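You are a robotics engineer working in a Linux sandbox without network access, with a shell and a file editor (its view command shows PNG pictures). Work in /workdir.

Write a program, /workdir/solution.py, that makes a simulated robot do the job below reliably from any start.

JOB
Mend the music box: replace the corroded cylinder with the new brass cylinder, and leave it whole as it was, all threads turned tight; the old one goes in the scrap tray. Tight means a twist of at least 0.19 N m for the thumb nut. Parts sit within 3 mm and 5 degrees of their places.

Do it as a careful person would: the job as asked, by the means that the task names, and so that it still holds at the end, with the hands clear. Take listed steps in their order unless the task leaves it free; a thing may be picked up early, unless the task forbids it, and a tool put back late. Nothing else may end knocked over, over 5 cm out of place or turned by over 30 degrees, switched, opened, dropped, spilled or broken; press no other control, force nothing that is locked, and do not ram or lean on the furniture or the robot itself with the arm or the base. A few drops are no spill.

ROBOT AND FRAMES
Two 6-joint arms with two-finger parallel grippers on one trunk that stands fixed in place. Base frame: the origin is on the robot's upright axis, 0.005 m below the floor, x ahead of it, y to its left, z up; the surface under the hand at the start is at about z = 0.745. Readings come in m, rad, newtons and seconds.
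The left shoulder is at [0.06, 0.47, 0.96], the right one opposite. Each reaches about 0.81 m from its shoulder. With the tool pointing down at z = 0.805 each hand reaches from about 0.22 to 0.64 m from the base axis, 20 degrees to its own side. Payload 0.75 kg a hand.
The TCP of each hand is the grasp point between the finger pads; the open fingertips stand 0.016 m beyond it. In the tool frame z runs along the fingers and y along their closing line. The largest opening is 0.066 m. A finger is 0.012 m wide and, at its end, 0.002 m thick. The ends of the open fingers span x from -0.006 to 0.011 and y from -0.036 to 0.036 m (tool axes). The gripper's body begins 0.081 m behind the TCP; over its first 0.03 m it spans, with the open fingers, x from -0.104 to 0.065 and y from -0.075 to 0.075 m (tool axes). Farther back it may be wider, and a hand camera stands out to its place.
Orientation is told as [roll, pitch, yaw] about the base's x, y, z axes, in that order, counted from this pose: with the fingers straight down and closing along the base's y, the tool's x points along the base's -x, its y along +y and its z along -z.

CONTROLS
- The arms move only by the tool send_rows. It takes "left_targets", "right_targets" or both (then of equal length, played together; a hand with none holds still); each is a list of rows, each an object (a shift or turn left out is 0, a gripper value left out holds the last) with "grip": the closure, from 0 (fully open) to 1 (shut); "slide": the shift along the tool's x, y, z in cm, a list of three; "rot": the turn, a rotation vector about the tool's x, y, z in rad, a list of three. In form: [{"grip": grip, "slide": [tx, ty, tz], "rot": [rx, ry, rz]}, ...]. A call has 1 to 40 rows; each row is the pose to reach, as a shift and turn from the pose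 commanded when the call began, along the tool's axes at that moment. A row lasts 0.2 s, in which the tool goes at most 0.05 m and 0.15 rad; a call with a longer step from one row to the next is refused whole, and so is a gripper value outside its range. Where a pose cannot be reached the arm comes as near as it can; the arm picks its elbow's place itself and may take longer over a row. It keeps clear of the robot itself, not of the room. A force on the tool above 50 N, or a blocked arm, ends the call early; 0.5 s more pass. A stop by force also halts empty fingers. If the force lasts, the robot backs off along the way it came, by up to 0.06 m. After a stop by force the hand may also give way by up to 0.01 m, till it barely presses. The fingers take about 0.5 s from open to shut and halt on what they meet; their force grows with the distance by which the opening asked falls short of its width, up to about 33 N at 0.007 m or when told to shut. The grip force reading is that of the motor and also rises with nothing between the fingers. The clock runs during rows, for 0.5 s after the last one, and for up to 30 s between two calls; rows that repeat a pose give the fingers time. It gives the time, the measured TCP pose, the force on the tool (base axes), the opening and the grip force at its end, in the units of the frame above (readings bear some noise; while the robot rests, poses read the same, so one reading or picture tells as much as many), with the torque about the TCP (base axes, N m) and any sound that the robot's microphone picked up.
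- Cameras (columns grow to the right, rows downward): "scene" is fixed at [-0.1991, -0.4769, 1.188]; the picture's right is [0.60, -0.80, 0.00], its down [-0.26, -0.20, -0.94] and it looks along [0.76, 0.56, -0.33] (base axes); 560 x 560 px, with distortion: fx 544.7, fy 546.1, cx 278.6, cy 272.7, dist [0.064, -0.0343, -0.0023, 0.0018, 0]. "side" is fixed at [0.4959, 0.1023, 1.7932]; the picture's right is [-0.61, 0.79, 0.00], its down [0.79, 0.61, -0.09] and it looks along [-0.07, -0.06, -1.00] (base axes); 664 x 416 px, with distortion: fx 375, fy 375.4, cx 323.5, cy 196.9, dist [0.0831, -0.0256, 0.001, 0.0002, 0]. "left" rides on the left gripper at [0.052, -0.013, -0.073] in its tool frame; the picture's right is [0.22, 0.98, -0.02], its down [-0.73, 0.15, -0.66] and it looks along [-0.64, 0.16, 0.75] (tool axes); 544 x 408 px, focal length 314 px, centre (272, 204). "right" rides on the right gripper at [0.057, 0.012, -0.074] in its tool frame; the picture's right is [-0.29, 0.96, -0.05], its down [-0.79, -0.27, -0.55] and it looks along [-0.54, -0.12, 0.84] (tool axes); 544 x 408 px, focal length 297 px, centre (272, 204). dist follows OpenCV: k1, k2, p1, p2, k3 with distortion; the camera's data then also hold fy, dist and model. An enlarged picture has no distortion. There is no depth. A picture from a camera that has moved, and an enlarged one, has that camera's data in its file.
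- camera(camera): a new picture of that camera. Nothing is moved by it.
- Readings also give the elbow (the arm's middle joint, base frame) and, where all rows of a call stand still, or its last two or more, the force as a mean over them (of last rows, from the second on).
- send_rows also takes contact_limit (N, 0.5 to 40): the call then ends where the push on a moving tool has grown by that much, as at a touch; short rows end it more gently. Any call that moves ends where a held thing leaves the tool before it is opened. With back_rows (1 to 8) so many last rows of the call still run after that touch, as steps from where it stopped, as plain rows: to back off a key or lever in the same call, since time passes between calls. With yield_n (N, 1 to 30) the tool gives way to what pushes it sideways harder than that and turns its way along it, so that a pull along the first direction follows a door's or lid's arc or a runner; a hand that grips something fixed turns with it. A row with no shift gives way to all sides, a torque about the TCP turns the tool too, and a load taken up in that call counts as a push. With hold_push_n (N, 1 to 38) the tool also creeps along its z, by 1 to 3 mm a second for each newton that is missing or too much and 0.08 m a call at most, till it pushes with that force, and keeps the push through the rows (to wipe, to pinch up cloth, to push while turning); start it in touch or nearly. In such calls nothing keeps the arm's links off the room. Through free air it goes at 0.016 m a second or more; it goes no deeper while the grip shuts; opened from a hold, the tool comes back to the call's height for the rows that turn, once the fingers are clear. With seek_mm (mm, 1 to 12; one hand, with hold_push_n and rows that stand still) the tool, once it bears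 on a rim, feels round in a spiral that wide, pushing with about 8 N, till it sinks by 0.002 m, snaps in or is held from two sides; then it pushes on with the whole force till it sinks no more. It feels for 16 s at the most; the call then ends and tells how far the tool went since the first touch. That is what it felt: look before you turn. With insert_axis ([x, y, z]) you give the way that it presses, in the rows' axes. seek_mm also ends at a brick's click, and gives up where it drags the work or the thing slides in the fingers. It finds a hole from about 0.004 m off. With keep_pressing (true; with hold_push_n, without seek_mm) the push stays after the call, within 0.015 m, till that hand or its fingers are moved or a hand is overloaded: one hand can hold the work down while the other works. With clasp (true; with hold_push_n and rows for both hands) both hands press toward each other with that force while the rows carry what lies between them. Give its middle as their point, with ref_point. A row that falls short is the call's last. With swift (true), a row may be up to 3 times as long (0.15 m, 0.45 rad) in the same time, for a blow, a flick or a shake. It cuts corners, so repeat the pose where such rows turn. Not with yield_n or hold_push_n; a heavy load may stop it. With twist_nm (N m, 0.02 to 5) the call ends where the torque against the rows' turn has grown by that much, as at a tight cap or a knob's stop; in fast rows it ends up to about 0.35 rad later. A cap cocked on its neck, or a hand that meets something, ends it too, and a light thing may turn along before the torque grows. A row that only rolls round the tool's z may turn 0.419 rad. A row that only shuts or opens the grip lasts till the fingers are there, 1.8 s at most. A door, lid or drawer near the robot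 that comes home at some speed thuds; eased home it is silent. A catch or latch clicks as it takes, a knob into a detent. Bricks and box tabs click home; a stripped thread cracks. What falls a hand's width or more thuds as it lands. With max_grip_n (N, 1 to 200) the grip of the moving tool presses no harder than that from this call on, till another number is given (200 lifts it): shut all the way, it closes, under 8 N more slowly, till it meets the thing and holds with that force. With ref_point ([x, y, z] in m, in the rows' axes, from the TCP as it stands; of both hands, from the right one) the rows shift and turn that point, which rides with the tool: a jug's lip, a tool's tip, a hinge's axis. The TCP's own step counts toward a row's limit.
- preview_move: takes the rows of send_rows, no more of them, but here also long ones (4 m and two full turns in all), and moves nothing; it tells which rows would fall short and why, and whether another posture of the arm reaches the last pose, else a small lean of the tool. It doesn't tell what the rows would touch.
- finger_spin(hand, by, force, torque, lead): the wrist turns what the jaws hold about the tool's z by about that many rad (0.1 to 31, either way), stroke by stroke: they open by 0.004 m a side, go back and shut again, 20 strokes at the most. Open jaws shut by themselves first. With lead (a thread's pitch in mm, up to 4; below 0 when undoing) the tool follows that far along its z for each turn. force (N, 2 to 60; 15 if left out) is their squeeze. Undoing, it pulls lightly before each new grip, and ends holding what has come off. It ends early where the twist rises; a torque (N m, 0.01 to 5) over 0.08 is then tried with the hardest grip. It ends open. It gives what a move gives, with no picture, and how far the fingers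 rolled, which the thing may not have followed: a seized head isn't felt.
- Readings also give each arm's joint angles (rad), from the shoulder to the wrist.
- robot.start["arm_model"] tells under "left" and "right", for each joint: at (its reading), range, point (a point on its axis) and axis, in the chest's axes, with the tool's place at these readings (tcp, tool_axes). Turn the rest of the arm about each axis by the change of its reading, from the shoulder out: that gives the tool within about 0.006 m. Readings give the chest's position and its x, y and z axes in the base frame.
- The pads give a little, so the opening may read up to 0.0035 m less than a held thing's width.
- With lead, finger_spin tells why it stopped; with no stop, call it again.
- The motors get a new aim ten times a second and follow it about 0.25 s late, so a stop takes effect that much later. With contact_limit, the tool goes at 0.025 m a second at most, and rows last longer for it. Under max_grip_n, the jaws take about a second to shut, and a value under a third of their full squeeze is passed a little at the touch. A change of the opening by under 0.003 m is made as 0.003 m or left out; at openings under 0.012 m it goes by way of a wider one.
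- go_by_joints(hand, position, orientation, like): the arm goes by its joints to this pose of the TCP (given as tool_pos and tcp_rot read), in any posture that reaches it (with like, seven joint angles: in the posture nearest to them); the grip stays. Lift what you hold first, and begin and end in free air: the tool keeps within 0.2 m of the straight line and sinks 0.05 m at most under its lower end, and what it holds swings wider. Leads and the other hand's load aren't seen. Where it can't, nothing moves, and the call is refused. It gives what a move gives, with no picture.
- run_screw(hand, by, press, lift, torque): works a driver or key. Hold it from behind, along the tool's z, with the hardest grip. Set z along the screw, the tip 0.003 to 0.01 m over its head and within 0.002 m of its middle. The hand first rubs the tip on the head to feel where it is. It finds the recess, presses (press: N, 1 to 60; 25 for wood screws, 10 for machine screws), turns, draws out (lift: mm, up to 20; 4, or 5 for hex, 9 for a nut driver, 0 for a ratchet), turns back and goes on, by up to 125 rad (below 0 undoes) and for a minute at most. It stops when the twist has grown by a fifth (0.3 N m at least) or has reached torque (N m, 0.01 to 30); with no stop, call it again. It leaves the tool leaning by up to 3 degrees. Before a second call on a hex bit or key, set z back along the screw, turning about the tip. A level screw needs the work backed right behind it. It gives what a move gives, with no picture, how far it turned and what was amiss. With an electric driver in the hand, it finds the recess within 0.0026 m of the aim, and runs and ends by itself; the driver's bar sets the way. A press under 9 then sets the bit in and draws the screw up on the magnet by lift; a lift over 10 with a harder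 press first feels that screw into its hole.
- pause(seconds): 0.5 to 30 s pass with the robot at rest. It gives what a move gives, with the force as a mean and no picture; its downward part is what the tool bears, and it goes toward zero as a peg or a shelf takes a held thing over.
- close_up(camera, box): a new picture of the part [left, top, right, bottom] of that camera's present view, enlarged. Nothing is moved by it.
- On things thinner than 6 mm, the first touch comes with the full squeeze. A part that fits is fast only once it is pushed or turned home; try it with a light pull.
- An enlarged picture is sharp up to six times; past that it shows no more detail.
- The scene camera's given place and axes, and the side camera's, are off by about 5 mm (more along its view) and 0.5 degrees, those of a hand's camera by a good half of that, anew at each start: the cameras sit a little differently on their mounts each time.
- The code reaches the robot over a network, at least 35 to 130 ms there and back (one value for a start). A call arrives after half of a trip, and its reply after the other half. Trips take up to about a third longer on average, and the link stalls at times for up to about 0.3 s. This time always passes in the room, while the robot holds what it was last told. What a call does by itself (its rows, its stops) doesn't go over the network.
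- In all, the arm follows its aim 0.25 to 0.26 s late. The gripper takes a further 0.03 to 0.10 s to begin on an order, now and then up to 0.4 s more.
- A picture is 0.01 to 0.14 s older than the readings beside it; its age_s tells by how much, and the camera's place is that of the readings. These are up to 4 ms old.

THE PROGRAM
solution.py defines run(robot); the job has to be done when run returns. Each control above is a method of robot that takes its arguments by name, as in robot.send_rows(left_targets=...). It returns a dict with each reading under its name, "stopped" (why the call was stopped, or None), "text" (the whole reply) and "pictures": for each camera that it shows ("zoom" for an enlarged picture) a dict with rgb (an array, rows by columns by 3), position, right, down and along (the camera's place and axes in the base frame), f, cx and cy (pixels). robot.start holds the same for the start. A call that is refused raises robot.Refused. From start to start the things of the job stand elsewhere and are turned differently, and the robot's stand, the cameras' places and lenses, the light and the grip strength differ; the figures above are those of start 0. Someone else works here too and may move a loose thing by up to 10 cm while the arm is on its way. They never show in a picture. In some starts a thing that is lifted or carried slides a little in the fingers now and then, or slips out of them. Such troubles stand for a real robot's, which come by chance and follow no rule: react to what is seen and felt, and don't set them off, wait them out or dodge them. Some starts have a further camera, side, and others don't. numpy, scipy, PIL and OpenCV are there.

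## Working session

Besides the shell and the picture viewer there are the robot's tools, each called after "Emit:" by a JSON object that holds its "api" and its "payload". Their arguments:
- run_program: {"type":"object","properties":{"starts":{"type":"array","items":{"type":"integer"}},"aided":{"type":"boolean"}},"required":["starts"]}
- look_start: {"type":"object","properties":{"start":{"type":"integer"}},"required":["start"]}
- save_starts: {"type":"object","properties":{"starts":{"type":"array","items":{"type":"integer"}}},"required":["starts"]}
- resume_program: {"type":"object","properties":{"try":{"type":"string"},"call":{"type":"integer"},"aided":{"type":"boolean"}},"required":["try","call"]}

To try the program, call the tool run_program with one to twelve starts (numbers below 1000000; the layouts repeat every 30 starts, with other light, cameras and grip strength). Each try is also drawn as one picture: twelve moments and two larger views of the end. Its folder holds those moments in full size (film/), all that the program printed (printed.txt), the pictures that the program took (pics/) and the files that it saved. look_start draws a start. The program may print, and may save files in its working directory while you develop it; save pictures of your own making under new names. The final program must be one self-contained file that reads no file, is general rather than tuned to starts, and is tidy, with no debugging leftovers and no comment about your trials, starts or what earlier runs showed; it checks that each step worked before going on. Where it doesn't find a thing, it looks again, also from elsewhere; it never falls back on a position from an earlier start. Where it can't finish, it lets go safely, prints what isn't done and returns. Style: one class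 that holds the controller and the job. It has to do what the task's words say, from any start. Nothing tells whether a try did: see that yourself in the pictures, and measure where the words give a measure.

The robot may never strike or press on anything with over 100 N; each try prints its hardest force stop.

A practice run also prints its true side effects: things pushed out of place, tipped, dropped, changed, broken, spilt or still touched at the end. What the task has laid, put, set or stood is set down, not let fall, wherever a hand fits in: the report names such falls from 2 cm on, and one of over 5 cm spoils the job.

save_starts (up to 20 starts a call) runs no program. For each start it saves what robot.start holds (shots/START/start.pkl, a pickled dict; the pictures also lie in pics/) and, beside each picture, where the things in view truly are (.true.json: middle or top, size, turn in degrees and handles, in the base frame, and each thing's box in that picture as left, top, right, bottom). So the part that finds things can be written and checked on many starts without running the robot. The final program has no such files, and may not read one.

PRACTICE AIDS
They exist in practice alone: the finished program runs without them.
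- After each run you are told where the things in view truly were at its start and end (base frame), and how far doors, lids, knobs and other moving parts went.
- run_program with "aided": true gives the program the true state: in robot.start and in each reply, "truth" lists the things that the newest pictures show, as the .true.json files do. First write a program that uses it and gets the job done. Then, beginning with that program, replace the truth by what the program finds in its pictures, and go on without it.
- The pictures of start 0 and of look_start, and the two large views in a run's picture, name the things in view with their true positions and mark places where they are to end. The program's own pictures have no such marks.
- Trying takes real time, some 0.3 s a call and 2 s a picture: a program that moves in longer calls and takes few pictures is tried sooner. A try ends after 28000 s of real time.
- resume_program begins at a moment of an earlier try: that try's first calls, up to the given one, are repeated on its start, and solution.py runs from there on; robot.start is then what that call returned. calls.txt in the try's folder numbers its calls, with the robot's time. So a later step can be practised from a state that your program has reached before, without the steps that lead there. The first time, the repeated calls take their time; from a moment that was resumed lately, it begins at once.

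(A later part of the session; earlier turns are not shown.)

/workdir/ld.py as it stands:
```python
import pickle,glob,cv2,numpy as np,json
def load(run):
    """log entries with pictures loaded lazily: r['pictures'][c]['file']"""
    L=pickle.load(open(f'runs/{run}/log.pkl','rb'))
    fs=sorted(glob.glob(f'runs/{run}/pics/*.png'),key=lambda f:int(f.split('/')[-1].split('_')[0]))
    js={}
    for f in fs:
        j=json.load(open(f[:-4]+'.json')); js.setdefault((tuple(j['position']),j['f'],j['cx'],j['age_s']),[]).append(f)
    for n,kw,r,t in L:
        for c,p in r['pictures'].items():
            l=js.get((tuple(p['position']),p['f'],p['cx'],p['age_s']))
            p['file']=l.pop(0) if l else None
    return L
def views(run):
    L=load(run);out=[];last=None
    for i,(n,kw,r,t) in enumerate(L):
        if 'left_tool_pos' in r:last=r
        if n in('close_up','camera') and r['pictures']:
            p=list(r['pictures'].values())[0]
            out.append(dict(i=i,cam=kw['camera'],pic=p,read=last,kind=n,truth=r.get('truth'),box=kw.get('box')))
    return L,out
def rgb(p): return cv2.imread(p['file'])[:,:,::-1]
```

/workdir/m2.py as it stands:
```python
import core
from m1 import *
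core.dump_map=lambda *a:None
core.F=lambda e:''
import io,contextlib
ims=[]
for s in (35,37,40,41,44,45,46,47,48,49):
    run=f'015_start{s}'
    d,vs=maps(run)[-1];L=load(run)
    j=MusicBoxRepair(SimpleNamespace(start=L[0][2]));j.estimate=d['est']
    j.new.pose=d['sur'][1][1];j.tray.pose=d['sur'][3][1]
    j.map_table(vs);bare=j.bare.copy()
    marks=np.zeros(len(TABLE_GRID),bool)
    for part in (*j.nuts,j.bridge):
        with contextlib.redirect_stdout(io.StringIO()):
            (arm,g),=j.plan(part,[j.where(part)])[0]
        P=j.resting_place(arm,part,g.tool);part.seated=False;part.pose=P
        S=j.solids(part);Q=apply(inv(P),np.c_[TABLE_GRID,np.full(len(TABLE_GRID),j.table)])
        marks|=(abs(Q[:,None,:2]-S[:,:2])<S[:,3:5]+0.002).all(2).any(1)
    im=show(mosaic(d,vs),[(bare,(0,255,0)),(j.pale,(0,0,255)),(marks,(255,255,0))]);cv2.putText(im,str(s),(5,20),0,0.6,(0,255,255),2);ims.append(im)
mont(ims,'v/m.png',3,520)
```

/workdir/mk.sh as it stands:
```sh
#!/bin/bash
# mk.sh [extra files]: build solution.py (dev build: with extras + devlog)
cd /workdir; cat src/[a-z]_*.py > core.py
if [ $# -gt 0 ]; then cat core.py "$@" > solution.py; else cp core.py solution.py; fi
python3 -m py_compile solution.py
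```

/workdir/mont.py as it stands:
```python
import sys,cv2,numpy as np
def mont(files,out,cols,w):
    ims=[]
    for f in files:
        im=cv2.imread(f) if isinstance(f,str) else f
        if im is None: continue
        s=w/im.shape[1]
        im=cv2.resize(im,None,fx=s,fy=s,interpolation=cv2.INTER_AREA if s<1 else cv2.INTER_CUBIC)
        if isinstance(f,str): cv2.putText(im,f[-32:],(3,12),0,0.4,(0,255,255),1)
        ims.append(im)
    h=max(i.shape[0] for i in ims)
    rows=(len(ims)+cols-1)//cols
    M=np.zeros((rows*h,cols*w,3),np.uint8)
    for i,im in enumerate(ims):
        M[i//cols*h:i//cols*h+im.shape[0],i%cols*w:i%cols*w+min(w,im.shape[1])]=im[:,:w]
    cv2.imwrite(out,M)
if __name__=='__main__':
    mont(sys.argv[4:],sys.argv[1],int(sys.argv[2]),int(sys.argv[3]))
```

View /workdir/v/m.png

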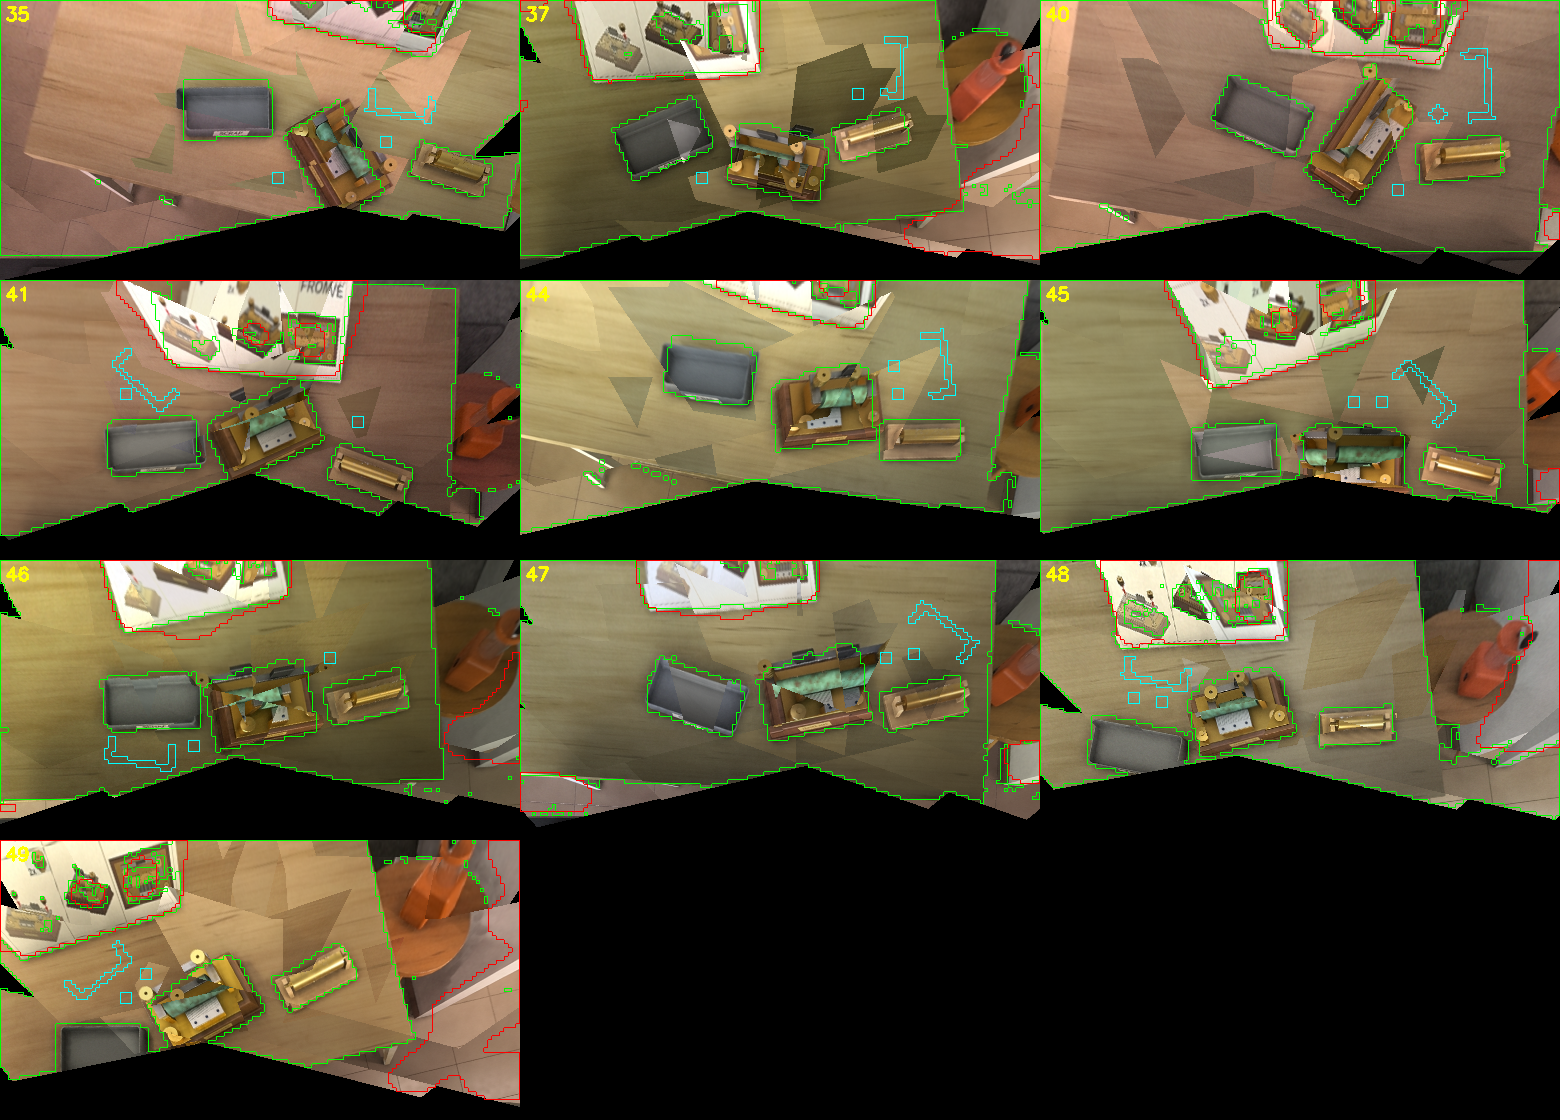

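```bash
cd /workdir && ./mk.sh devlog.py
```

```text
(no output)
```

Emit:
{"api": "run_program", "payload": {"starts": [60,61,62,63,64,65,66,67,68,69,70,71], "aided": true}}

```text
start 60: the program ran to its end; ended at 2407 s after 1572 calls; force stops 0; side effects: none; picture: runs/016_start60/film.png
truly, at the start (base frame, m): music box middle [0.441, -0.006, 0.789], turned -76.0 degrees; brass cylinder middle [0.449, -0.261, 0.778], turned -99.0 degrees; bearing bridge middle [0.458, -0.002, 0.824], turned -76.0 degrees; thumb nut middle [0.45, 0.068, 0.828], turned 178.0 degrees; thumb nut middle [0.483, -0.067, 0.828], turned -76.0 degrees; corroded cylinder middle [0.441, -0.006, 0.81], turned -76.0 degrees; scrap top [0.529, 0.292, 0.749], turned -132.0 degrees; scrap tray middle [0.529, 0.292, 0.759], turned -132.0 degrees; cylinder holder middle [0.449, -0.261, 0.764], turned -99.0 degrees
truly, at the end (base frame, m): music box middle [0.432, -0.012, 0.789], turned -80.0 degrees; brass cylinder middle [0.431, -0.011, 0.81], turned -80.0 degrees; bearing bridge middle [0.449, -0.009, 0.824], turned -80.0 degrees; thumb nut middle [0.445, 0.061, 0.828], turned -28.0 degrees; thumb nut middle [0.47, -0.075, 0.828], turned -136.0 degrees; corroded cylinder middle [0.536, 0.283, 0.764], turned 48.0 degrees; scrap top [0.53, 0.291, 0.749], turned -132.0 degrees; cylinder holder middle [0.448, -0.261, 0.764], turned -99.0 degrees; scrap tray middle [0.53, 0.291, 0.759], turned -132.0 degrees; lantern crank middle [0.614, -0.679, 0.77], turned to -0.0 degrees (shut 0.0, open 360.0)
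truly, parts that move: lantern crank turns from 0 (shut) to 360 (open) degrees: -0 at the start, -0 to -0 on the way, -0 at the end
!  tight left  drag 0.04 reached 0.39 height 0.4 12
!  tight right drag 0.05 reached 0.22 height 0.6 14
!  tight right drag 0.08 reached 0.41 height 0.6 8
real 2655 s, cpu 182 s, calls 1573

start 61: the program ran to its end; ended at 2260 s after 1366 calls; force stops 0; side effects: none; picture: runs/016_start61/film.png
truly, at the start (base frame, m): music box middle [0.39, -0.132, 0.777], turned -105.0 degrees; brass cylinder middle [0.33, -0.38, 0.766], turned -94.0 degrees; bearing bridge middle [0.408, -0.137, 0.815], turned -105.0 degrees; thumb nut middle [0.436, -0.068, 0.819], turned 46.0 degrees; thumb nut middle [0.397, -0.211, 0.819], turned -23.0 degrees; corroded cylinder middle [0.39, -0.132, 0.8], turned -105.0 degrees; scrap top [0.402, 0.121, 0.734], turned -107.0 degrees; scrap tray middle [0.402, 0.121, 0.744], turned -107.0 degrees; cylinder holder middle [0.33, -0.38, 0.751], turned -94.0 degrees; music box leaflet middle [0.674, -0.068, 0.863], turned -87.0 degrees
truly, at the end (base frame, m): music box middle [0.384, -0.134, 0.777], turned -107.0 degrees; brass cylinder middle [0.383, -0.134, 0.8], turned -107.0 degrees; bearing bridge middle [0.403, -0.139, 0.815], turned -107.0 degrees; thumb nut middle [0.433, -0.071, 0.819], turned 159.0 degrees; thumb nut middle [0.389, -0.213, 0.819], turned -49.0 degrees; corroded cylinder middle [0.405, 0.119, 0.75], turned -107.0 degrees; scrap top [0.402, 0.121, 0.734], turned -107.0 degrees; cylinder holder middle [0.33, -0.38, 0.751], turned -95.0 degrees
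truly, parts that move: lantern crank turns from 0 (shut) to 360 (open) degrees: -0 at the start, -0 to -0 on the way, -0 at the end
!  tight left  drag 0.05 reached 0.37 height -0.4 11
!  tight right drag 0.05 reached 0.28 height -0.6 16
real 2630 s, cpu 186 s, calls 1367

start 62: the program ran to its end; ended at 2718 s after 1739 calls; force stops 0; side effects: none; picture: runs/016_start62/film.png
truly, at the start (base frame, m): music box middle [0.364, -0.039, 0.795], turned -103.0 degrees; brass cylinder middle [0.355, -0.296, 0.784], turned -98.0 degrees; bearing bridge middle [0.383, -0.043, 0.833], turned -103.0 degrees; thumb nut middle [0.409, 0.027, 0.837], turned -103.0 degrees; thumb nut middle [0.375, -0.118, 0.839], turned -149.0 degrees; corroded cylinder middle [0.364, -0.039, 0.819], turned -103.0 degrees; scrap top [0.419, 0.24, 0.752], turned -99.0 degrees; cylinder holder middle [0.355, -0.296, 0.769], turned -98.0 degrees; scrap tray middle [0.419, 0.24, 0.761], turned -99.0 degrees
truly, at the end (base frame, m): music box middle [0.362, -0.038, 0.795], turned -103.0 degrees; brass cylinder middle [0.361, -0.038, 0.819], turned -103.0 degrees; bearing bridge middle [0.38, -0.042, 0.833], turned -103.0 degrees; thumb nut middle [0.406, 0.029, 0.837], turned -103.0 degrees; thumb nut middle [0.373, -0.117, 0.837], turned 83.0 degrees; corroded cylinder middle [0.427, 0.232, 0.767], turned -99.0 degrees; scrap top [0.419, 0.24, 0.752], turned -99.0 degrees; lantern crank middle [0.415, -0.674, 0.764], turned to -0.0 degrees (shut 0.0, open 360.0); cylinder holder middle [0.355, -0.296, 0.769], turned -98.0 degrees; scrap tray middle [0.419, 0.24, 0.761], turned -99.0 degrees
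truly, parts that move: lantern crank turns from 0 (shut) to 360 (open) degrees: -0 at the start, -0 to -0 on the way, -0 at the end; lantern switch turns from 0 (shut) to 24 (open) degrees: -0 at the start, -0 to -0 on the way, -0 at the end
Trouble: the bridge isn't where it was
!  @ 693 put_in bridge
!  search bridge @ 701
!  tight left  drag 0.06 reached 0.26 height -0.0 12
!  tight right drag 0.04 reached 0.16 height -0.4 12
!  tight right drag 0.08 reached 0.12 height -0.7 12
!  tight right drag 0.08 reached 0.10 height -0.6 12
!  tight right drag 0.08 reached 0.11 height -0.6 12
!  tight right drag 0.08 reached 0.15 height -0.6 12
!  tight right drag 0.08 reached 0.13 height -0.7 12
!  tight right drag 0.08 reached 0.18 height -0.5 12
!  tight right drag 0.08 reached 0.22 height -0.6 12
!  tight right drag 0.08 reached 0.31 height -0.7 12
real 3034 s, cpu 220 s, calls 1740

start 63: the program ran to its end; ended at 2485 s after 1513 calls; force stops 0; side effects: none; picture: runs/016_start63/film.png
truly, at the start (base frame, m): music box middle [0.412, -0.003, 0.777], turned -97.0 degrees; brass cylinder middle [0.4, -0.248, 0.767], turned 91.0 degrees; bearing bridge middle [0.429, -0.006, 0.81], turned -97.0 degrees; thumb nut middle [0.445, 0.059, 0.814], turned -97.0 degrees; thumb nut middle [0.429, -0.072, 0.815], turned -116.0 degrees; corroded cylinder middle [0.412, -0.003, 0.797], turned -97.0 degrees; scrap top [0.433, 0.303, 0.739], turned -81.0 degrees; cylinder holder middle [0.4, -0.248, 0.753], turned -89.0 degrees; scrap tray middle [0.433, 0.303, 0.749], turned -81.0 degrees
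truly, at the end (base frame, m): music box middle [0.409, -0.004, 0.777], turned -99.0 degrees; brass cylinder middle [0.409, -0.003, 0.797], turned 82.0 degrees; bearing bridge middle [0.427, -0.006, 0.81], turned -99.0 degrees; thumb nut middle [0.444, 0.058, 0.814], turned -13.0 degrees; thumb nut middle [0.424, -0.073, 0.814], turned -24.0 degrees; corroded cylinder middle [0.436, 0.303, 0.753], turned -81.0 degrees; scrap top [0.433, 0.303, 0.739], turned -81.0 degrees; lantern crank middle [0.454, -0.706, 0.764], turned to -0.0 degrees (shut 0.0, open 360.0); scrap tray middle [0.433, 0.303, 0.749], turned -81.0 degrees; cylinder holder middle [0.399, -0.248, 0.753], turned -90.0 degrees
truly, parts that move: lantern crank turns from 0 (shut) to 360 (open) degrees: -0 at the start, -0 to -0 on the way, -0 at the end
Trouble: the left thumb nut isn't where it was
!  @ 787 fasten left thumb nut
!  search left thumb nut @ 795
!  tight left  drag 0.05 reached 0.32 height 0.0 17
!  tight right drag 0.05 reached 0.42 height -0.1 14
real 2737 s, cpu 188 s, calls 1514

start 64: the program ran to its end; ended at 2506 s after 1584 calls; force stops 0; side effects: mb bridge is still touched; picture: runs/016_start64/film.png
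truly, at the start (base frame, m): music box middle [0.575, -0.173, 0.784], turned -113.0 degrees; brass cylinder middle [0.478, -0.388, 0.774], turned -76.0 degrees; bearing bridge middle [0.591, -0.18, 0.819], turned -113.0 degrees; thumb nut middle [0.626, -0.119, 0.823], turned -113.0 degrees; thumb nut middle [0.572, -0.247, 0.824], turned -120.0 degrees; corroded cylinder middle [0.575, -0.173, 0.806], turned -113.0 degrees; scrap top [0.514, 0.174, 0.744], turned -126.0 degrees; scrap tray middle [0.514, 0.174, 0.754], turned -126.0 degrees; cylinder holder middle [0.478, -0.388, 0.759], turned -76.0 degrees
truly, at the end (base frame, m): music box middle [0.558, -0.185, 0.784], turned -115.0 degrees; brass cylinder middle [0.559, -0.186, 0.806], turned -115.0 degrees; bearing bridge middle [0.327, -0.5, 1.041], turned 179.0 degrees; thumb nut middle [0.59, -0.375, 0.75], turned -156.0 degrees; thumb nut middle [0.444, -0.124, 0.75], turned -156.0 degrees; corroded cylinder middle [0.513, 0.174, 0.759], turned -126.0 degrees; scrap top [0.514, 0.174, 0.744], turned -126.0 degrees; cylinder holder middle [0.475, -0.388, 0.759], turned -75.0 degrees; lantern crank middle [0.516, -0.788, 0.758], turned to -0.0 degrees (shut 0.0, open 360.0)
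truly, parts that move: lantern crank turns from 0 (shut) to 360 (open) degrees: -0 at the start, -0 to -0 on the way, -0 at the end
19.2|0.3 -0.3 -0.3]
!  peck bridge 6 [-1.6 2.0 19.9|0.0 -0.2 0.1]
!  peck bridge 7 [-2.6 -1.5 19.2|0.4 -0.1 -0.3]
!  peck bridge 8 [0.8 1.6 19.5|0.3 -0.1 -0.0]
!  peck bridge 9 [-4.6 2.6 19.9|-0.4 -0.0 -0.8]
!  peck bridge 10 [-0.7 -2.0 18.9|0.0 -1.1 -0.8]
!  peck bridge 11 [-0.7 4.0 19.8|-0.2 -0.7 -0.4]
!  peck bridge 12 [-4.0 0.4 20.1|-0.1 -0.3 -0.5]
!  peck bridge 13 [0.5 0.5 20.3|0.3 0.1 -0.6]
Trouble: the bridge doesn't go into its seat
!  @ 1299 put_in bridge
Trouble: the music box isn't where it was
!  @ 1331 put_in bridge
Trouble: the music box isn't where it was
!  @ 1399 put_in bridge
Trouble: the music box isn't where it was
!  @ 1487 put_in bridge
Trouble: the music box isn't where it was
!  @ 1558 put_in bridge
Trouble: the music box isn't where it was
!  @ 1583 put_in bridge
Not done: put in the bridge
Not done: fasten the left thumb nut
Not done: fasten the right thumb nut
real 2874 s, cpu 313 s, calls 1585

start 65: the program ran to its end; ended at 2516 s after 1517 calls; force stops 0; side effects: none; picture: runs/016_start65/film.png
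truly, at the start (base frame, m): music box middle [0.408, -0.18, 0.779], turned -150.0 degrees; brass cylinder middle [0.396, -0.471, 0.768], turned -108.0 degrees; bearing bridge middle [0.418, -0.196, 0.815], turned -150.0 degrees; thumb nut middle [0.484, -0.167, 0.821], turned 62.0 degrees; thumb nut middle [0.36, -0.24, 0.821], turned 67.0 degrees; corroded cylinder middle [0.408, -0.18, 0.801], turned -150.0 degrees; scrap top [0.53, 0.084, 0.738], turned -89.0 degrees; cylinder holder middle [0.396, -0.471, 0.754], turned -108.0 degrees; scrap tray middle [0.53, 0.084, 0.748], turned -89.0 degrees
truly, at the end (base frame, m): music box middle [0.41, -0.179, 0.779], turned -149.0 degrees; brass cylinder middle [0.41, -0.179, 0.801], turned -149.0 degrees; bearing bridge middle [0.419, -0.195, 0.815], turned -149.0 degrees; thumb nut middle [0.485, -0.165, 0.819], turned 29.0 degrees; thumb nut middle [0.363, -0.239, 0.819], turned 103.0 degrees; corroded cylinder middle [0.542, 0.083, 0.753], turned -89.0 degrees; scrap top [0.53, 0.083, 0.738], turned -89.0 degrees; cylinder holder middle [0.396, -0.471, 0.754], turned -108.0 degrees
truly, parts that move: lantern crank turns from 0 (shut) to 360 (open) degrees: -0 at the start, -0 to -0 on the way, -0 at the end; lantern switch turns from 0 (shut) to 24 (open) degrees: -0 at the start, -0 to -0 on the way, -0 at the end
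Trouble: the scrap tray isn't to be found
!  @ 122 take_off left thumb nut
Trouble: the scrap tray isn't to be found
!  @ 161 take_off left thumb nut
!  peck left thumb nut 1 [0.5 -0.4 6.1|-0.6 0.5 0.2]
!  tight left  drag 0.04 reached 0.34 height 0.7 14
!  tight right drag 0.03 reached 0.04 height 0.3 12
!  tight right drag 0.03 reached 0.35 height 0.3 6
real 2857 s, cpu 276 s, calls 1518

start 66: the program ran to its end; ended at 2760 s after 1654 calls; force stops 0; side effects: none; picture: runs/016_start66/film.png
truly, at the start (base frame, m): music box middle [0.428, 0.026, 0.781], turned -74.0 degrees; brass cylinder middle [0.436, -0.226, 0.771], turned -105.0 degrees; bearing bridge middle [0.445, 0.03, 0.815], turned -74.0 degrees; thumb nut middle [0.434, 0.096, 0.819], turned -1.0 degrees; thumb nut middle [0.471, -0.031, 0.819], turned 41.0 degrees; corroded cylinder middle [0.428, 0.026, 0.802], turned -74.0 degrees; scrap top [0.438, 0.311, 0.743], turned -112.0 degrees; cylinder holder middle [0.436, -0.226, 0.758], turned -105.0 degrees; scrap tray middle [0.438, 0.311, 0.753], turned -112.0 degrees
truly, at the end (base frame, m): music box middle [0.413, 0.006, 0.781], turned -80.0 degrees; brass cylinder middle [0.413, 0.006, 0.802], turned -80.0 degrees; bearing bridge middle [0.43, 0.009, 0.815], turned -80.0 degrees; thumb nut middle [0.426, 0.075, 0.818], turned 130.0 degrees; thumb nut middle [0.449, -0.055, 0.818], turned -71.0 degrees; corroded cylinder middle [0.439, 0.309, 0.757], turned -112.0 degrees; scrap top [0.438, 0.311, 0.743], turned -112.0 degrees; scrap tray middle [0.438, 0.311, 0.753], turned -112.0 degrees; lantern crank middle [0.61, -0.614, 0.759], turned to -0.0 degrees (shut 0.0, open 360.0); cylinder holder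 middle [0.435, -0.226, 0.758], turned -104.0 degrees
truly, parts that move: lantern crank turns from 0 (shut) to 360 (open) degrees: -0 at the start, -0 to -0 on the way, -0 at the end; lantern switch turns from 0 (shut) to 24 (open) degrees: -0 at the start, -0 to -0 on the way, -0 at the end
Trouble: stopped in row 6 (left hand): the held thing left the tool; the commanded pose is now the measured one
!  @ 673 scrap corroded cylinder
Trouble: stopped in row 7 (left hand): the held thing left the tool; the commanded pose is now the measured one
!  @ 698 scrap corroded cylinder
Trouble: the brass cylinder isn't where it was
!  @ 804 put_in brass cylinder
!  tight left  drag 0.05 reached 0.27 height 0.0 13
!  tight right drag 0.04 reached 0.17 height 0.1 12
!  tight right drag 0.08 reached 0.27 height -0.4 12
real 2998 s, cpu 205 s, calls 1655

start 67: the program ran to its end; ended at 1740 s after 843 calls; force stops 0; side effects: none; picture: runs/016_start67/film.png
truly, at the start (base frame, m): music box middle [0.406, 0.007, 0.784], turned -103.0 degrees; brass cylinder middle [0.478, -0.223, 0.774], turned -74.0 degrees; bearing bridge middle [0.423, 0.003, 0.818], turned -103.0 degrees; thumb nut middle [0.446, 0.066, 0.822], turned -103.0 degrees; thumb nut middle [0.415, -0.064, 0.822], turned 168.0 degrees; corroded cylinder middle [0.406, 0.007, 0.805], turned -103.0 degrees; scrap top [0.462, 0.29, 0.746], turned -67.0 degrees; scrap tray middle [0.462, 0.29, 0.757], turned -67.0 degrees; music box leaflet middle [0.725, 0.267, 0.874], turned -85.0 degrees; cylinder holder middle [0.478, -0.223, 0.76], turned -74.0 degrees
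truly, at the end (base frame, m): music box middle [0.401, 0.009, 0.784], turned -104.0 degrees; brass cylinder middle [0.401, 0.009, 0.805], turned -104.0 degrees; bearing bridge middle [0.564, -0.142, 0.757], turned 16.0 degrees; thumb nut middle [0.36, 0.199, 0.751], turned 153.0 degrees; thumb nut middle [0.363, -0.155, 0.751], turned -4.0 degrees; corroded cylinder middle [0.465, 0.29, 0.76], turned -67.0 degrees; scrap top [0.462, 0.29, 0.746], turned -67.0 degrees; scrap tray middle [0.462, 0.29, 0.757], turned -67.0 degrees
truly, parts that move: lantern crank turns from 0 (shut) to 360 (open) degrees: -0 at the start, -0 to -0 on the way, -0 at the end; lantern switch turns from 0 (shut) to 24 (open) degrees: -0 at the start, -0 to -0 on the way, -0 at the end
Trouble: stopped in row 18 (right hand): the held thing left the tool; the commanded pose is now the measured one
!  @ 769 put_in bridge
!  search bridge @ 776
Trouble: the bridge is out of reach
!  @ 800 put_in bridge
Trouble: the bridge is out of reach
!  @ 808 put_in bridge
Trouble: the bridge is out of reach
!  @ 816 put_in bridge
Trouble: the bridge is out of reach
!  @ 824 put_in bridge
Trouble: the bridge is out of reach
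!  @ 832 put_in bridge
Trouble: the bridge is out of reach
!  @ 840 put_in bridge
Not done: put in the bridge
Not done: fasten the left thumb nut
Not done: fasten the right thumb nut
real 1956 s, cpu 195 s, calls 844

start 68: the program ran to its end; ended at 2560 s after 1697 calls; force stops 0; side effects: none; picture: runs/016_start68/film.png
truly, at the start (base frame, m): music box middle [0.376, -0.057, 0.774], turned -45.0 degrees; brass cylinder middle [0.501, -0.266, 0.764], turned 93.0 degrees; bearing bridge middle [0.389, -0.044, 0.808], turned -45.0 degrees; thumb nut middle [0.347, 0.008, 0.812], turned -45.0 degrees; thumb nut middle [0.442, -0.086, 0.813], turned -38.0 degrees; corroded cylinder middle [0.376, -0.057, 0.795], turned -45.0 degrees; scrap top [0.378, 0.253, 0.736], turned -80.0 degrees; cylinder holder middle [0.501, -0.266, 0.75], turned -87.0 degrees; scrap tray middle [0.378, 0.253, 0.746], turned -80.0 degrees
truly, at the end (base frame, m): music box middle [0.377, -0.06, 0.774], turned -45.0 degrees; brass cylinder middle [0.377, -0.06, 0.795], turned 135.0 degrees; bearing bridge middle [0.39, -0.048, 0.808], turned -45.0 degrees; thumb nut middle [0.348, 0.005, 0.812], turned 60.0 degrees; thumb nut middle [0.443, -0.09, 0.812], turned -120.0 degrees; corroded cylinder middle [0.377, 0.247, 0.75], turned 101.0 degrees; scrap tray middle [0.378, 0.253, 0.746], turned -80.0 degrees; cylinder holder middle [0.498, -0.266, 0.75], turned -86.0 degrees
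truly, parts that move: lantern crank turns from 0 (shut) to 360 (open) degrees: -0 at the start, -0 to -0 on the way, -0 at the end; lantern switch turns from 0 (shut) to 24 (open) degrees: -0 at the start, -0 to -0 on the way, -0 at the end
Trouble: stopped in row 13 (right hand): the held thing left the tool; the commanded pose is now the measured one
!  @ 619 put_in brass cylinder
!  peck bridge 1 [0.0 0.4 0.9|-0.2 -0.1 -0.4]
!  peck left thumb nut 1 [3.3 -2.6 13.1|-1.4 -0.4 -0.0]
!  peck left thumb nut 2 [3.2 -2.6 13.0|-0.9 -0.5 -0.0]
!  peck left thumb nut 3 [0.1 -0.3 3.8|-0.3 -0.2 -0.2]
!  tight left  drag 0.04 reached 0.12 height -0.2 12
!  tight left  drag 0.04 reached 0.21 height -0.4 12
!  tight left  drag 0.08 reached 0.20 height -0.3 12
!  tight left  drag 0.08 reached 0.24 height -0.5 12
!  tight left  drag 0.08 reached 0.28 height -0.5 14
!  tight right drag 0.04 reached 0.36 height -0.3 19
real 2813 s, cpu 184 s, calls 1698

start 69: the program ran to its end; ended at 2454 s after 1531 calls; force stops 0; side effects: none; picture: runs/016_start69/film.png
truly, at the start (base frame, m): music box middle [0.471, -0.122, 0.791], turned -90.0 degrees; brass cylinder middle [0.324, -0.228, 0.78], turned -95.0 degrees; bearing bridge middle [0.49, -0.122, 0.829], turned -90.0 degrees; thumb nut middle [0.499, -0.047, 0.833], turned -90.0 degrees; thumb nut middle [0.499, -0.196, 0.833], turned -90.0 degrees; corroded cylinder middle [0.471, -0.122, 0.814], turned -90.0 degrees; scrap top [0.392, 0.245, 0.748], turned -87.0 degrees; cylinder holder middle [0.324, -0.228, 0.764], turned -95.0 degrees; scrap tray middle [0.392, 0.245, 0.758], turned -87.0 degrees; music box leaflet middle [0.698, 0.06, 0.877], turned -95.0 degrees; lantern crank middle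 [0.483, -0.666, 0.77], turned to -0.0 degrees (shut 0.0, open 360.0)
truly, at the end (base frame, m): music box middle [0.46, -0.126, 0.791], turned -89.0 degrees; brass cylinder middle [0.461, -0.126, 0.814], turned -89.0 degrees; bearing bridge middle [0.481, -0.126, 0.829], turned -89.0 degrees; thumb nut middle [0.487, -0.051, 0.833], turned 77.0 degrees; thumb nut middle [0.49, -0.2, 0.833], turned -138.0 degrees; corroded cylinder middle [0.394, 0.231, 0.763], turned -86.0 degrees; scrap top [0.392, 0.245, 0.748], turned -87.0 degrees; lantern crank middle [0.483, -0.666, 0.77], turned to -0.0 degrees (shut 0.0, open 360.0); scrap tray middle [0.392, 0.245, 0.758], turned -87.0 degrees; cylinder holder middle [0.323, -0.229, 0.764], turned -95.0 degrees
truly, parts that move: lantern crank turns from 0 (shut) to 360 (open) degrees: -0 at the start, -0 to -0 on the way, -0 at the end; lantern switch turns from 0 (shut) to 24 (open) degrees: -0 at the start, -0 to -0 on the way, -0 at the end
!  peck left thumb nut 1 [-0.1 0.7 4.2|0.1 -0.3 0.0]
!  tight left  drag 0.06 reached 0.21 height -0.1 12
!  tight left  drag 0.08 reached 0.29 height 0.0 12
!  tight right drag 0.05 reached 0.26 height -0.2 12
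real 2800 s, cpu 188 s, calls 1532

start 70: the program ran to its end; ended at 2498 s after 1551 calls; force stops 0; side effects: none; picture: runs/016_start70/film.png
truly, at the start (base frame, m): music box middle [0.443, -0.147, 0.791], turned -34.0 degrees; brass cylinder middle [0.403, -0.395, 0.779], turned -85.0 degrees; bearing bridge middle [0.454, -0.131, 0.83], turned -34.0 degrees; thumb nut middle [0.396, -0.081, 0.835], turned -1.0 degrees; thumb nut middle [0.522, -0.166, 0.835], turned 126.0 degrees; corroded cylinder middle [0.443, -0.147, 0.815], turned -34.0 degrees; scrap top [0.506, 0.089, 0.747], turned -114.0 degrees; cylinder holder middle [0.403, -0.395, 0.764], turned -85.0 degrees; scrap tray middle [0.506, 0.089, 0.757], turned -114.0 degrees
truly, at the end (base frame, m): music box middle [0.437, -0.153, 0.791], turned -33.0 degrees; brass cylinder middle [0.438, -0.152, 0.815], turned -33.0 degrees; bearing bridge middle [0.449, -0.136, 0.83], turned -34.0 degrees; thumb nut middle [0.39, -0.087, 0.834], turned 62.0 degrees; thumb nut middle [0.517, -0.171, 0.834], turned -86.0 degrees; corroded cylinder middle [0.507, 0.089, 0.763], turned 66.0 degrees; scrap top [0.506, 0.089, 0.747], turned -114.0 degrees; cylinder holder middle [0.401, -0.395, 0.764], turned -85.0 degrees
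truly, parts that move: lantern crank turns from 0 (shut) to 360 (open) degrees: -0 at the start, -0 to -0 on the way, -0 at the end; lantern switch turns from 0 (shut) to 24 (open) degrees: -0 at the start, -0 to -0 on the way, -0 at the end
!  tight left  drag 0.06 reached 0.34 height 0.8 18
!  tight right drag 0.06 reached 0.25 height 0.0 12
!  tight right drag 0.08 reached 0.35 height -0.3 7
real 2870 s, cpu 194 s, calls 1552

start 71: the program ran to its end; ended at 2732 s after 1971 calls; force stops 0; side effects: mb scrap was pushed out of place; mb bridge is still touched; picture: runs/016_start71/film.png
truly, at the start (base frame, m): music box middle [0.427, -0.01, 0.794], turned -65.0 degrees; brass cylinder middle [0.327, -0.273, 0.782], turned -110.0 degrees; bearing bridge middle [0.444, -0.002, 0.832], turned -65.0 degrees; thumb nut middle [0.421, 0.069, 0.836], turned -65.0 degrees; thumb nut middle [0.484, -0.065, 0.836], turned 92.0 degrees; corroded cylinder middle [0.427, -0.01, 0.817], turned -65.0 degrees; scrap top [0.389, 0.269, 0.751], turned -85.0 degrees; scrap tray middle [0.389, 0.269, 0.762], turned -85.0 degrees; cylinder holder middle [0.327, -0.273, 0.767], turned -110.0 degrees; music box leaflet middle [0.676, 0.007, 0.879], turned -96.0 degrees
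truly, at the end (base frame, m): music box middle [0.366, 0.069, 0.794], turned -47.0 degrees; brass cylinder middle [0.366, 0.069, 0.817], turned -47.0 degrees; bearing bridge middle [0.324, 0.497, 1.038], turned -2.0 degrees; thumb nut middle [0.527, 0.307, 0.757], turned -103.0 degrees; thumb nut middle [0.308, -0.103, 0.757], turned -167.0 degrees; corroded cylinder middle [0.379, 0.319, 0.767], turned 87.0 degrees; scrap top [0.377, 0.32, 0.751], turned -93.0 degrees; lantern crank middle [0.476, -0.613, 0.773], turned to -0.0 degrees (shut 0.0, open 360.0); scrap tray middle [0.377, 0.32, 0.762], turned -93.0 degrees; cylinder holder middle [0.327, -0.273, 0.767], turned -110.0 degrees
truly, parts that move: lantern crank turns from 0 (shut) to 360 (open) degrees: -0 at the start, -0 to -0 on the way, -0 at the end; lantern switch turns from 0 (shut) to 24 (open) degrees: -0 at the start, -0 to -0 on the way, -0 at the end
0.0 0.3]
!  peck bridge 3 [3.6 2.9 20.9|0.2 -0.0 0.6]
!  peck bridge 4 [0.7 1.5 21.0|0.4 0.0 0.5]
!  peck bridge 5 [3.8 -0.2 20.3|0.5 -0.0 0.6]
!  peck bridge 6 [1.6 1.7 21.0|0.0 -0.2 0.3]
!  peck bridge 7 [0.1 -1.3 20.9|0.4 -0.4 0.5]
!  peck bridge 8 [3.7 1.1 10.2|-1.0 -0.8 1.3]
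!  peck bridge 9 [1.2 0.2 20.3|0.6 0.3 -0.5]
!  peck bridge 10 [4.5 -1.2 1.1|-0.3 -1.1 -0.7]
!  peck bridge 11 [3.9 2.7 20.8|0.1 -0.3 0.7]
!  peck bridge 12 [2.1 -0.3 21.4|-0.5 -0.3 0.4]
Trouble: the music box isn't where it was
!  @ 1832 put_in bridge
!  peck bridge 1 [2.6 1.8 21.2|-0.1 -0.1 0.2]
!  peck bridge 2 [3.4 0.5 20.8|-0.7 -0.4 0.3]
Trouble: the left arm can't reach
!  @ 1925 put_in bridge
Trouble: the left arm can't reach
!  @ 1944 put_in bridge
Trouble: the left arm can't reach
!  @ 1970 put_in bridge
Not done: put in the bridge
Not done: fasten the left thumb nut
Not done: fasten the right thumb nut
real 3140 s, cpu 251 s, calls 1972
```

```bash
cd /workdir && grep -n "STEP put_in bridge" runs/016_start64/out.txt | head -1 && awk '/STEP put_in bridge/{f=1} f' runs/016_start64/out.txt | grep -v "lower" | cut -c1-210 | head -70
```

```text
528:STEP put_in bridge @ 850
STEP put_in bridge @ 850
plan bridge 7.1 [('right', 0, 9, '[4.3 40.4 24.1|44.5 -0.0 174.4]')] None
pick bridge
   T music(569,-175,784 y-112 t0) brass(570,-174,806 y-112 t0) beari(684,-455,750 y-178 t0) thumb(590,-375,750 y-156 t0) thumb(444,-124,750 y-156 t0) corro(513,174,759 y-126 t117)
   see bridge q 0.61 n 83 [-3.0 0.0 -0.0|0.2 -0.0 0.1]
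   T music(569,-175,784 y-112 t0) brass(570,-174,806 y-112 t0) beari(684,-455,750 y-178 t0) thumb(590,-375,750 y-156 t0) thumb(444,-124,750 y-156 t0) corro(513,174,759 y-126 t117)
   see bridge q 0.62 n 80 [-1.1 0.5 -1.2|0.1 0.1 -0.0]
   settle 4 [0.3 -0.6 -5.9|0.2 0.2 -0.4] -> [-0.5 -0.4 0.2|0.1 0.6 -0.3]
   grip 8.1 of 8.7
   T music(569,-175,784 y-112 t0) brass(570,-174,806 y-112 t0) beari(680,-456,774 y-178 t1) thumb(590,-375,750 y-156 t0) thumb(444,-124,750 y-156 t0) corro(513,174,759 y-126 t117)
   see bridge q 0.55 n 34 [-1.9 1.2 -2.0|0.5 1.0 -0.1]
fit bridge
   T music(569,-175,784 y-112 t0) brass(570,-174,806 y-112 t0) beari(583,-186,864 y-112 t1) thumb(590,-375,750 y-156 t0) thumb(444,-124,750 y-156 t0) corro(513,174,759 y-126 t117)
   learn right q 0.64 n 127 [-0.5 -0.6 1.8|-0.7 -0.3 0.8] chi 2.3 [ 0.5684 -0.1634  0.7395 -1.9278  0.9725] 
   see bridge q 0.60 n 36 [0.7 -0.7 1.3|-1.6 -1.2 0.4]
   T music(569,-175,784 y-112 t0) brass(570,-174,806 y-112 t0) beari(583,-183,841 y-112 t1) thumb(590,-375,750 y-156 t0) thumb(444,-124,750 y-156 t0) corro(513,174,759 y-126 t117)
   learn right q 0.63 n 110 [0.9 -1.1 0.4|-0.8 -0.1 -0.3] chi 1.7 [ 0.5682 -0.1641  0.7396 -1.9299  0.9725] 
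   see bridge q 0.64 n 39 [0.1 -0.1 0.3|-0.5 -0.1 0.1]
   settle 6 [0.9 -1.7 3.9|-0.1 -0.9 -0.3] -> [0.0 0.7 -1.0|0.7 0.1 -0.4]
   T music(569,-175,784 y-112 t0) brass(570,-174,806 y-112 t0) beari(586,-184,837 y-112 t2) thumb(590,-375,750 y-156 t0) thumb(444,-124,750 y-156 t0) corro(513,174,759 y-126 t117)
   learn right q 0.64 n 114 [-0.1 -0.9 -0.1|-0.6 -0.0 -0.1] chi 1.3 [ 0.5684 -0.1641  0.7397 -1.9293  0.9726] 
   see bridge q 0.65 n 39 [0.0 -0.0 0.3|-0.4 -0.2 0.2]
   peck bridge 0 [-2.3 1.2 16.3|-0.2 0.4 -0.3]
   T music(569,-175,784 y-112 t0) brass(570,-174,806 y-112 t0) beari(582,-187,839 y-112 t2) thumb(590,-375,750 y-156 t0) thumb(444,-124,750 y-156 t0) corro(513,174,759 y-126 t117)
   learn right q 0.64 n 118 [0.1 -0.8 0.1|-0.8 -0.1 -0.2] chi 1.6 [ 0.5687 -0.1643  0.7398 -1.9301  0.9726] 
   see bridge q 0.63 n 38 [0.0 -0.0 0.3|-0.3 0.0 0.1]
   settle 7 [2.1 1.7 5.9|0.2 -0.9 0.2] -> [-0.4 -0.5 -1.0|0.4 -0.2 -0.1]
   T music(569,-175,784 y-112 t0) brass(570,-174,806 y-112 t0) beari(586,-184,837 y-112 t2) thumb(590,-375,750 y-156 t0) thumb(444,-124,750 y-156 t0) corro(513,174,759 y-126 t117)
   learn right q 0.64 n 114 [-0.1 -0.9 -0.0|-0.6 -0.1 -0.0] chi 1.4 [ 0.5688 -0.1642  0.7398 -1.9284  0.9727] 
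   see bridge q 0.66 n 40 [0.0 -0.0 0.0|0.0 -0.0 -0.0]
!  peck bridge 1 [-2.3 1.1 16.2|0.3 0.6 -0.1]
   T music(569,-175,784 y-112 t0) brass(570,-174,806 y-112 t0) beari(583,-186,841 y-112 t2) thumb(590,-375,750 y-156 t0) thumb(444,-124,750 y-156 t0) corro(513,174,759 y-126 t117)
   learn right q 0.63 n 118 [0.1 -1.3 0.1|-0.7 -0.1 -0.1] chi 1.4 [ 0.5685 -0.1642  0.7399 -1.9291  0.9728] 
   see bridge q 0.62 n 38 [0.0 -0.0 0.1|-0.0 -0.0 0.0]
   settle 3 [0.7 0.6 4.0|0.3 -0.4 -0.1] -> [-0.1 0.2 0.3|0.3 -0.3 -0.4]
   T music(569,-175,784 y-112 t0) brass(570,-174,806 y-112 t0) beari(585,-184,837 y-112 t2) thumb(590,-375,750 y-156 t0) thumb(444,-124,750 y-156 t0) corro(513,174,759 y-126 t117)
   learn right q 0.62 n 112 [0.2 -0.8 -0.2|-0.6 -0.1 0.1] chi 1.3 [ 0.5687 -0.1644  0.7399 -1.9256  0.9729] 
   see bridge q 0.66 n 40 [0.0 -0.0 0.1|-0.1 -0.1 0.0]
!  peck bridge 2 [-1.8 0.4 16.2|0.2 0.6 -0.3]
   T music(569,-175,784 y-112 t0) brass(570,-174,806 y-112 t0) beari(583,-187,839 y-112 t2) thumb(590,-375,750 y-156 t0) thumb(444,-124,750 y-156 t0) corro(513,174,759 y-126 t117)
   learn right q 0.62 n 116 [0.3 -1.4 0.1|-0.7 -0.1 -0.2] chi 1.4 [ 0.5684 -0.1644  0.74   -1.9263  0.973 ] 
   see bridge q 0.63 n 38 [0.0 -0.0 0.1|-0.0 -0.0 0.0]
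   settle 2 [1.9 1.2 5.3|0.2 -0.6 -0.1] -> [0.0 0.4 0.4|0.2 -0.5 0.0]
   T music(569,-175,784 y-112 t0) brass(570,-174,806 y-112 t0) beari(587,-185,837 y-112 t2) thumb(590,-375,750 y-156 t0) thumb(444,-124,750 y-156 t0) corro(513,174,759 y-126 t117)
   learn right q 0.63 n 113 [-0.4 -0.5 0.1|-0.6 0.0 -0.1] chi 1.3 [ 0.5689 -0.1643  0.74   -1.9256  0.973 ] 
   see bridge q 0.63 n 38 [0.0 -0.0 0.1|-0.1 -0.2 -0.0]
!  peck bridge 3 [-1.0 2.4 16.7|0.0 0.4 -0.3]
   T music(569,-175,784 y-112 t0) brass(570,-174,806 y-112 t0) beari(582,-184,839 y-112 t2) thumb(590,-375,750 y-156 t0) thumb(444,-124,750 y-156 t0) corro(513,174,759 y-126 t117)
   learn right q 0.63 n 113 [0.3 -1.2 -0.2|-0.6 -0.1 -0.2] chi 1.2 [ 0.5686 -0.1644  0.74   -1.9269  0.9731] 
   see bridge q 0.63 n 38 [0.0 -0.0 0.1|-0.2 0.0 0.1]
   settle 6 [1.8 -0.4 5.9|0.2 -0.8 -0.3] -> [-0.4 0.3 -0.9|0.3 0.2 -0.4]
   T music(569,-175,784 y-112 t0) brass(570,-175,806 y-112 t0) beari(585,-182,820 y-112 t1) thumb(590,-375,750 y-156 t0) thumb(444,-124,750 y-156 t0) corro(513,174,759 y-126 t117)
   learn right q 0.59 n 86 [0.9 0.3 0.7|-0.2 -0.2 0.3] chi 1.0 [ 0.5688 -0.165   0.7402 -1.9229  0.9728] 
   see bridge q 0.66 n 40 [-0.2 0.2 0.1|-0.1 0.2 0.1]
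!  peck bridge 4 [-4.4 -0.3 -1.8|-0.1 0.8 -0.7]
   T music(568,-176,784 y-112 t0) brass(569,-175,806 y-112 t0) beari(584,-188,840 y-113 t3) thumb(590,-375,750 y-156 t0) thumb(444,-124,750 y-156 t0) corro(513,174,759 y-126 t117)
   learn right q 0.62 n 117 [0.9 -1.7 0.0|-0.7 -0.1 -0.5] chi 1.6 [ 0.5681 -0.1655  0.7402 -1.9295  0.9729] 
   see bridge q 0.66 n 40 [-0.1 -0.2 0.1|0.5 -0.1 -1.1]
   settle 2 [-1.1 1.3 3.1|0.3 0.0 0.8] -> [0.3 -0.2 -0.3|0.1 0.0 -0.1]
   T music(568,-176,784 y-112 t0) brass(569,-175,806 y-112 t0) beari(583,-186,837 y-112 t2) thumb(590,-375,750 y-156 t0) thumb(444,-124,750 y-156 t0) corro(513,174,759 y-126 t117)
   learn right q 0.62 n 114 [0.3 -0.8 -0.1|-0.7 -0.1 -0.3] chi 1.5 [ 0.5683 -0.1658  0.7403 -1.9327  0.973 ] 
   see bridge q 0.63 n 38 [-0.0 0.0 -0.1|-0.4 -0.1 0.8]
!  peck bridge 5 [-0.3 -0.4 16.9|-0.3 0.4 0.6]
   T music(568,-176,784 y-112 t0) brass(569,-175,806 y-112 t0) beari(584,-187,840 y-112 t2) thumb(590,-375,750 y-156 t0) thumb(444,-124,750 y-156 t0) corro(513,174,759 y-126 t117)
   learn right q 0.63 n 117 [-0.2 -1.4 -0.2|-0.7 -0.0 -0.0] chi 1.5 [ 0.5681 -0.1655  0.7403 -1.9307  0.9731] 
   see bridge q 0.65 n 39 [-0.0 -0.0 0.1|-0.2 -0.1 0.0]
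   settle 2 [0.7 0.9 4.4|0.1 -0.8 -0.2] -> [0.1 -0.1 0.8|0.3 0.0 -0.4]
   T music(568,-176,784 y-112 t0) brass(569,-175,806 y-112 t0) beari(585,-183,820 y-112 t2) thumb(590,-375,750 y-156 t0) thumb(444,-124,750 y-156 t0) corro(513,174,759 y-126 t117)
   learn right q 0.60 n 88 [1.3 0.3 0.8|-0.2 -0.3 0.2] chi 1.2 [ 0.5683 -0.1664  0.7405 -1.928   0.9728] 
   see bridge q 0.65 n 39 [-0.1 0.1 -0.1|0.2 0.0 0.0]
```

```bash
cd /workdir && export OMP_NUM_THREADS=1 OPENBLAS_NUM_THREADS=1 && python3 ov.py 016_start64 list | tr ' ' '\n' | grep bri | tr '\n' ' ' | cut -c1-700; echo; python3 ov.py 016_start71 list | tr ' ' '\n' | grep bri | tr '\n' ' ' | cut -c1-700; echo; for s in 60 61 62 63 64 65 66 67 68 69 70 71; do echo $s $(grep "plan bridge" runs/016_start$s/out.txt | head -2 | cut -c12-); done
```

```text
673:bri0.62 697:bri0.61 699:bri0.55 703:bri0.61 707:bri0.60 726:bri0.63 849:bri0.63 854:bri0.61 856:bri0.62 863:bri0.55 867:bri0.60 869:bri0.64 882:bri0.65 884:bri0.63 900:bri0.66 902:bri0.62 914:bri0.66 916:bri0.63 926:bri0.63 928:bri0.63 953:bri0.66 955:bri0.66 965:bri0.63 967:bri0.65 986:bri0.65 988:bri0.63 1005:bri0.64 1007:bri0.65 1019:bri0.66 1021:bri0.63 1042:bri0.68 1044:bri0.65 1055:bri0.61 1057:bri0.65 1070:bri0.63 1072:bri0.63 1086:bri0.57 1088:bri0.58 1100:bri0.57 1107:bri0.59 1109:bri0.61 1121:bri0.65 1123:bri0.62 1132:bri0.65 1134:bri0.61 1146:bri0.67 1148:bri0.64 1156:bri0.63 1158:bri0.59 1179:bri0.60 1181:bri0.58 1192:bri0.59 1194:bri0.61 1204:bri0.61 1206:bri0.58 1220:bri0.5

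599:bri0.65 624:bri0.63 626:bri0.62 635:bri0.61 640:bri0.63 659:bri0.69 760:bri0.69 765:bri0.68 767:bri0.68 772:bri0.65 777:bri0.63 779:bri0.66 789:bri0.65 791:bri0.66 811:bri0.65 813:bri0.66 836:bri0.63 838:bri0.66 865:bri0.62 867:bri0.65 882:bri0.65 884:bri0.67 904:bri0.64 906:bri0.67 921:bri0.65 923:bri0.67 936:bri0.66 938:bri0.67 961:bri0.64 963:bri0.67 973:bri0.67 975:bri0.67 990:bri0.66 992:bri0.66 1016:bri0.62 1018:bri0.67 1040:bri0.62 1042:bri0.66 1068:bri0.65 1075:bri0.62 1077:bri0.66 1089:bri0.66 1091:bri0.66 1103:bri0.64 1105:bri0.65 1113:bri0.63 1115:bri0.66 1137:bri0.64 1139:bri0.66 1162:bri0.63 1164:bri0.64 1185:bri0.64 1187:bri0.64 1201:bri0.64 1203:bri0.64 1215:bri0.65 1217:b

60 9.2 [('left', 0, 9, '[-5.8 40.3 23.6|0.0 -34.4 0.0]')] None 7.4 [('left', 0, 9, '[-4.3 40.4 24.1|0.0 -28.6 0.0]')] None
61 0.6 [('right', 0, 9, '[-3.6 43.4 24.9|0.0 0.0 180.0]')] None 0.6 [('right', 0, 9, '[-3.6 43.4 24.9|0.0 0.0 180.0]')] None
62 1.1 [('right', 0, 9, '[-2.0 43.6 25.2|9.0 -0.0 179.8]')] None 1.1 [('right', 0, 9, '[-2.0 43.6 25.2|9.0 -0.0 179.8]')] None
63 4.9 [('right', 0, 8, '[8.0 38.7 22.1|0.0 17.2 0.0]')] None 4.9 [('right', 0, 8, '[8.0 38.7 22.1|0.0 17.2 0.0]')] None
64 7.9 [('right', 0, 9, '[4.3 40.3 24.1|44.5 -0.0 174.4]')] None 7.1 [('right', 0, 9, '[4.3 40.4 24.1|44.5 -0.0 174.4]')] None
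65 0.3 [('right', 0, 9, '[-3.6 41.7 24.5|0.0 0.0 180.0]')] None 0.6 [('right', 0, 9, '[-3.6 41.7 24.6|0.0 0.0 180.0]')] None
66 4.1 [('left', 0, 8, '[-8.0 38.5 22.1|-26.9 0.0 178.0]')] None 3.9 [('left', 0, 8, '[-8.0 38.6 22.1|-26.9 0.0 178.0]')] None
67 3.9 [('right', 0, 8, '[8.0 39.1 22.2|0.0 17.2 0.0]')] None 4.1 [('right', 0, 8, '[8.0 39.0 22.2|0.0 17.2 0.0]')] None
68 2.6 [('right', 0, 36, '[0.0 39.6 24.4|9.0 -9.0 89.7]')] None 3.8 [('right', 0, 36, '[0.0 39.6 24.4|9.0 -9.0 89.7]')] None
69 2.2 [('right', 0, 9, '[6.6 43.3 23.9|0.0 11.5 0.0]')] None 2.0 [('right', 0, 9, '[-2.0 43.3 25.2|9.0 -0.0 179.8]')] None
70 2.5 [('right', 0, 10, '[-5.1 44.5 24.7|-9.0 0.0 179.8]')] None 2.0 [('right', 0, 10, '[-3.6 44.6 25.2|0.0 0.0 180.0]')] None
71 6.1 [('left', 0, 9, '[-4.3 43.5 24.8|0.0 -28.6 0.0]')] None 6.6 [('left', 0, 9, '[-4.3 43.5 24.8|0.0 -28.6 0.0]')] None
```

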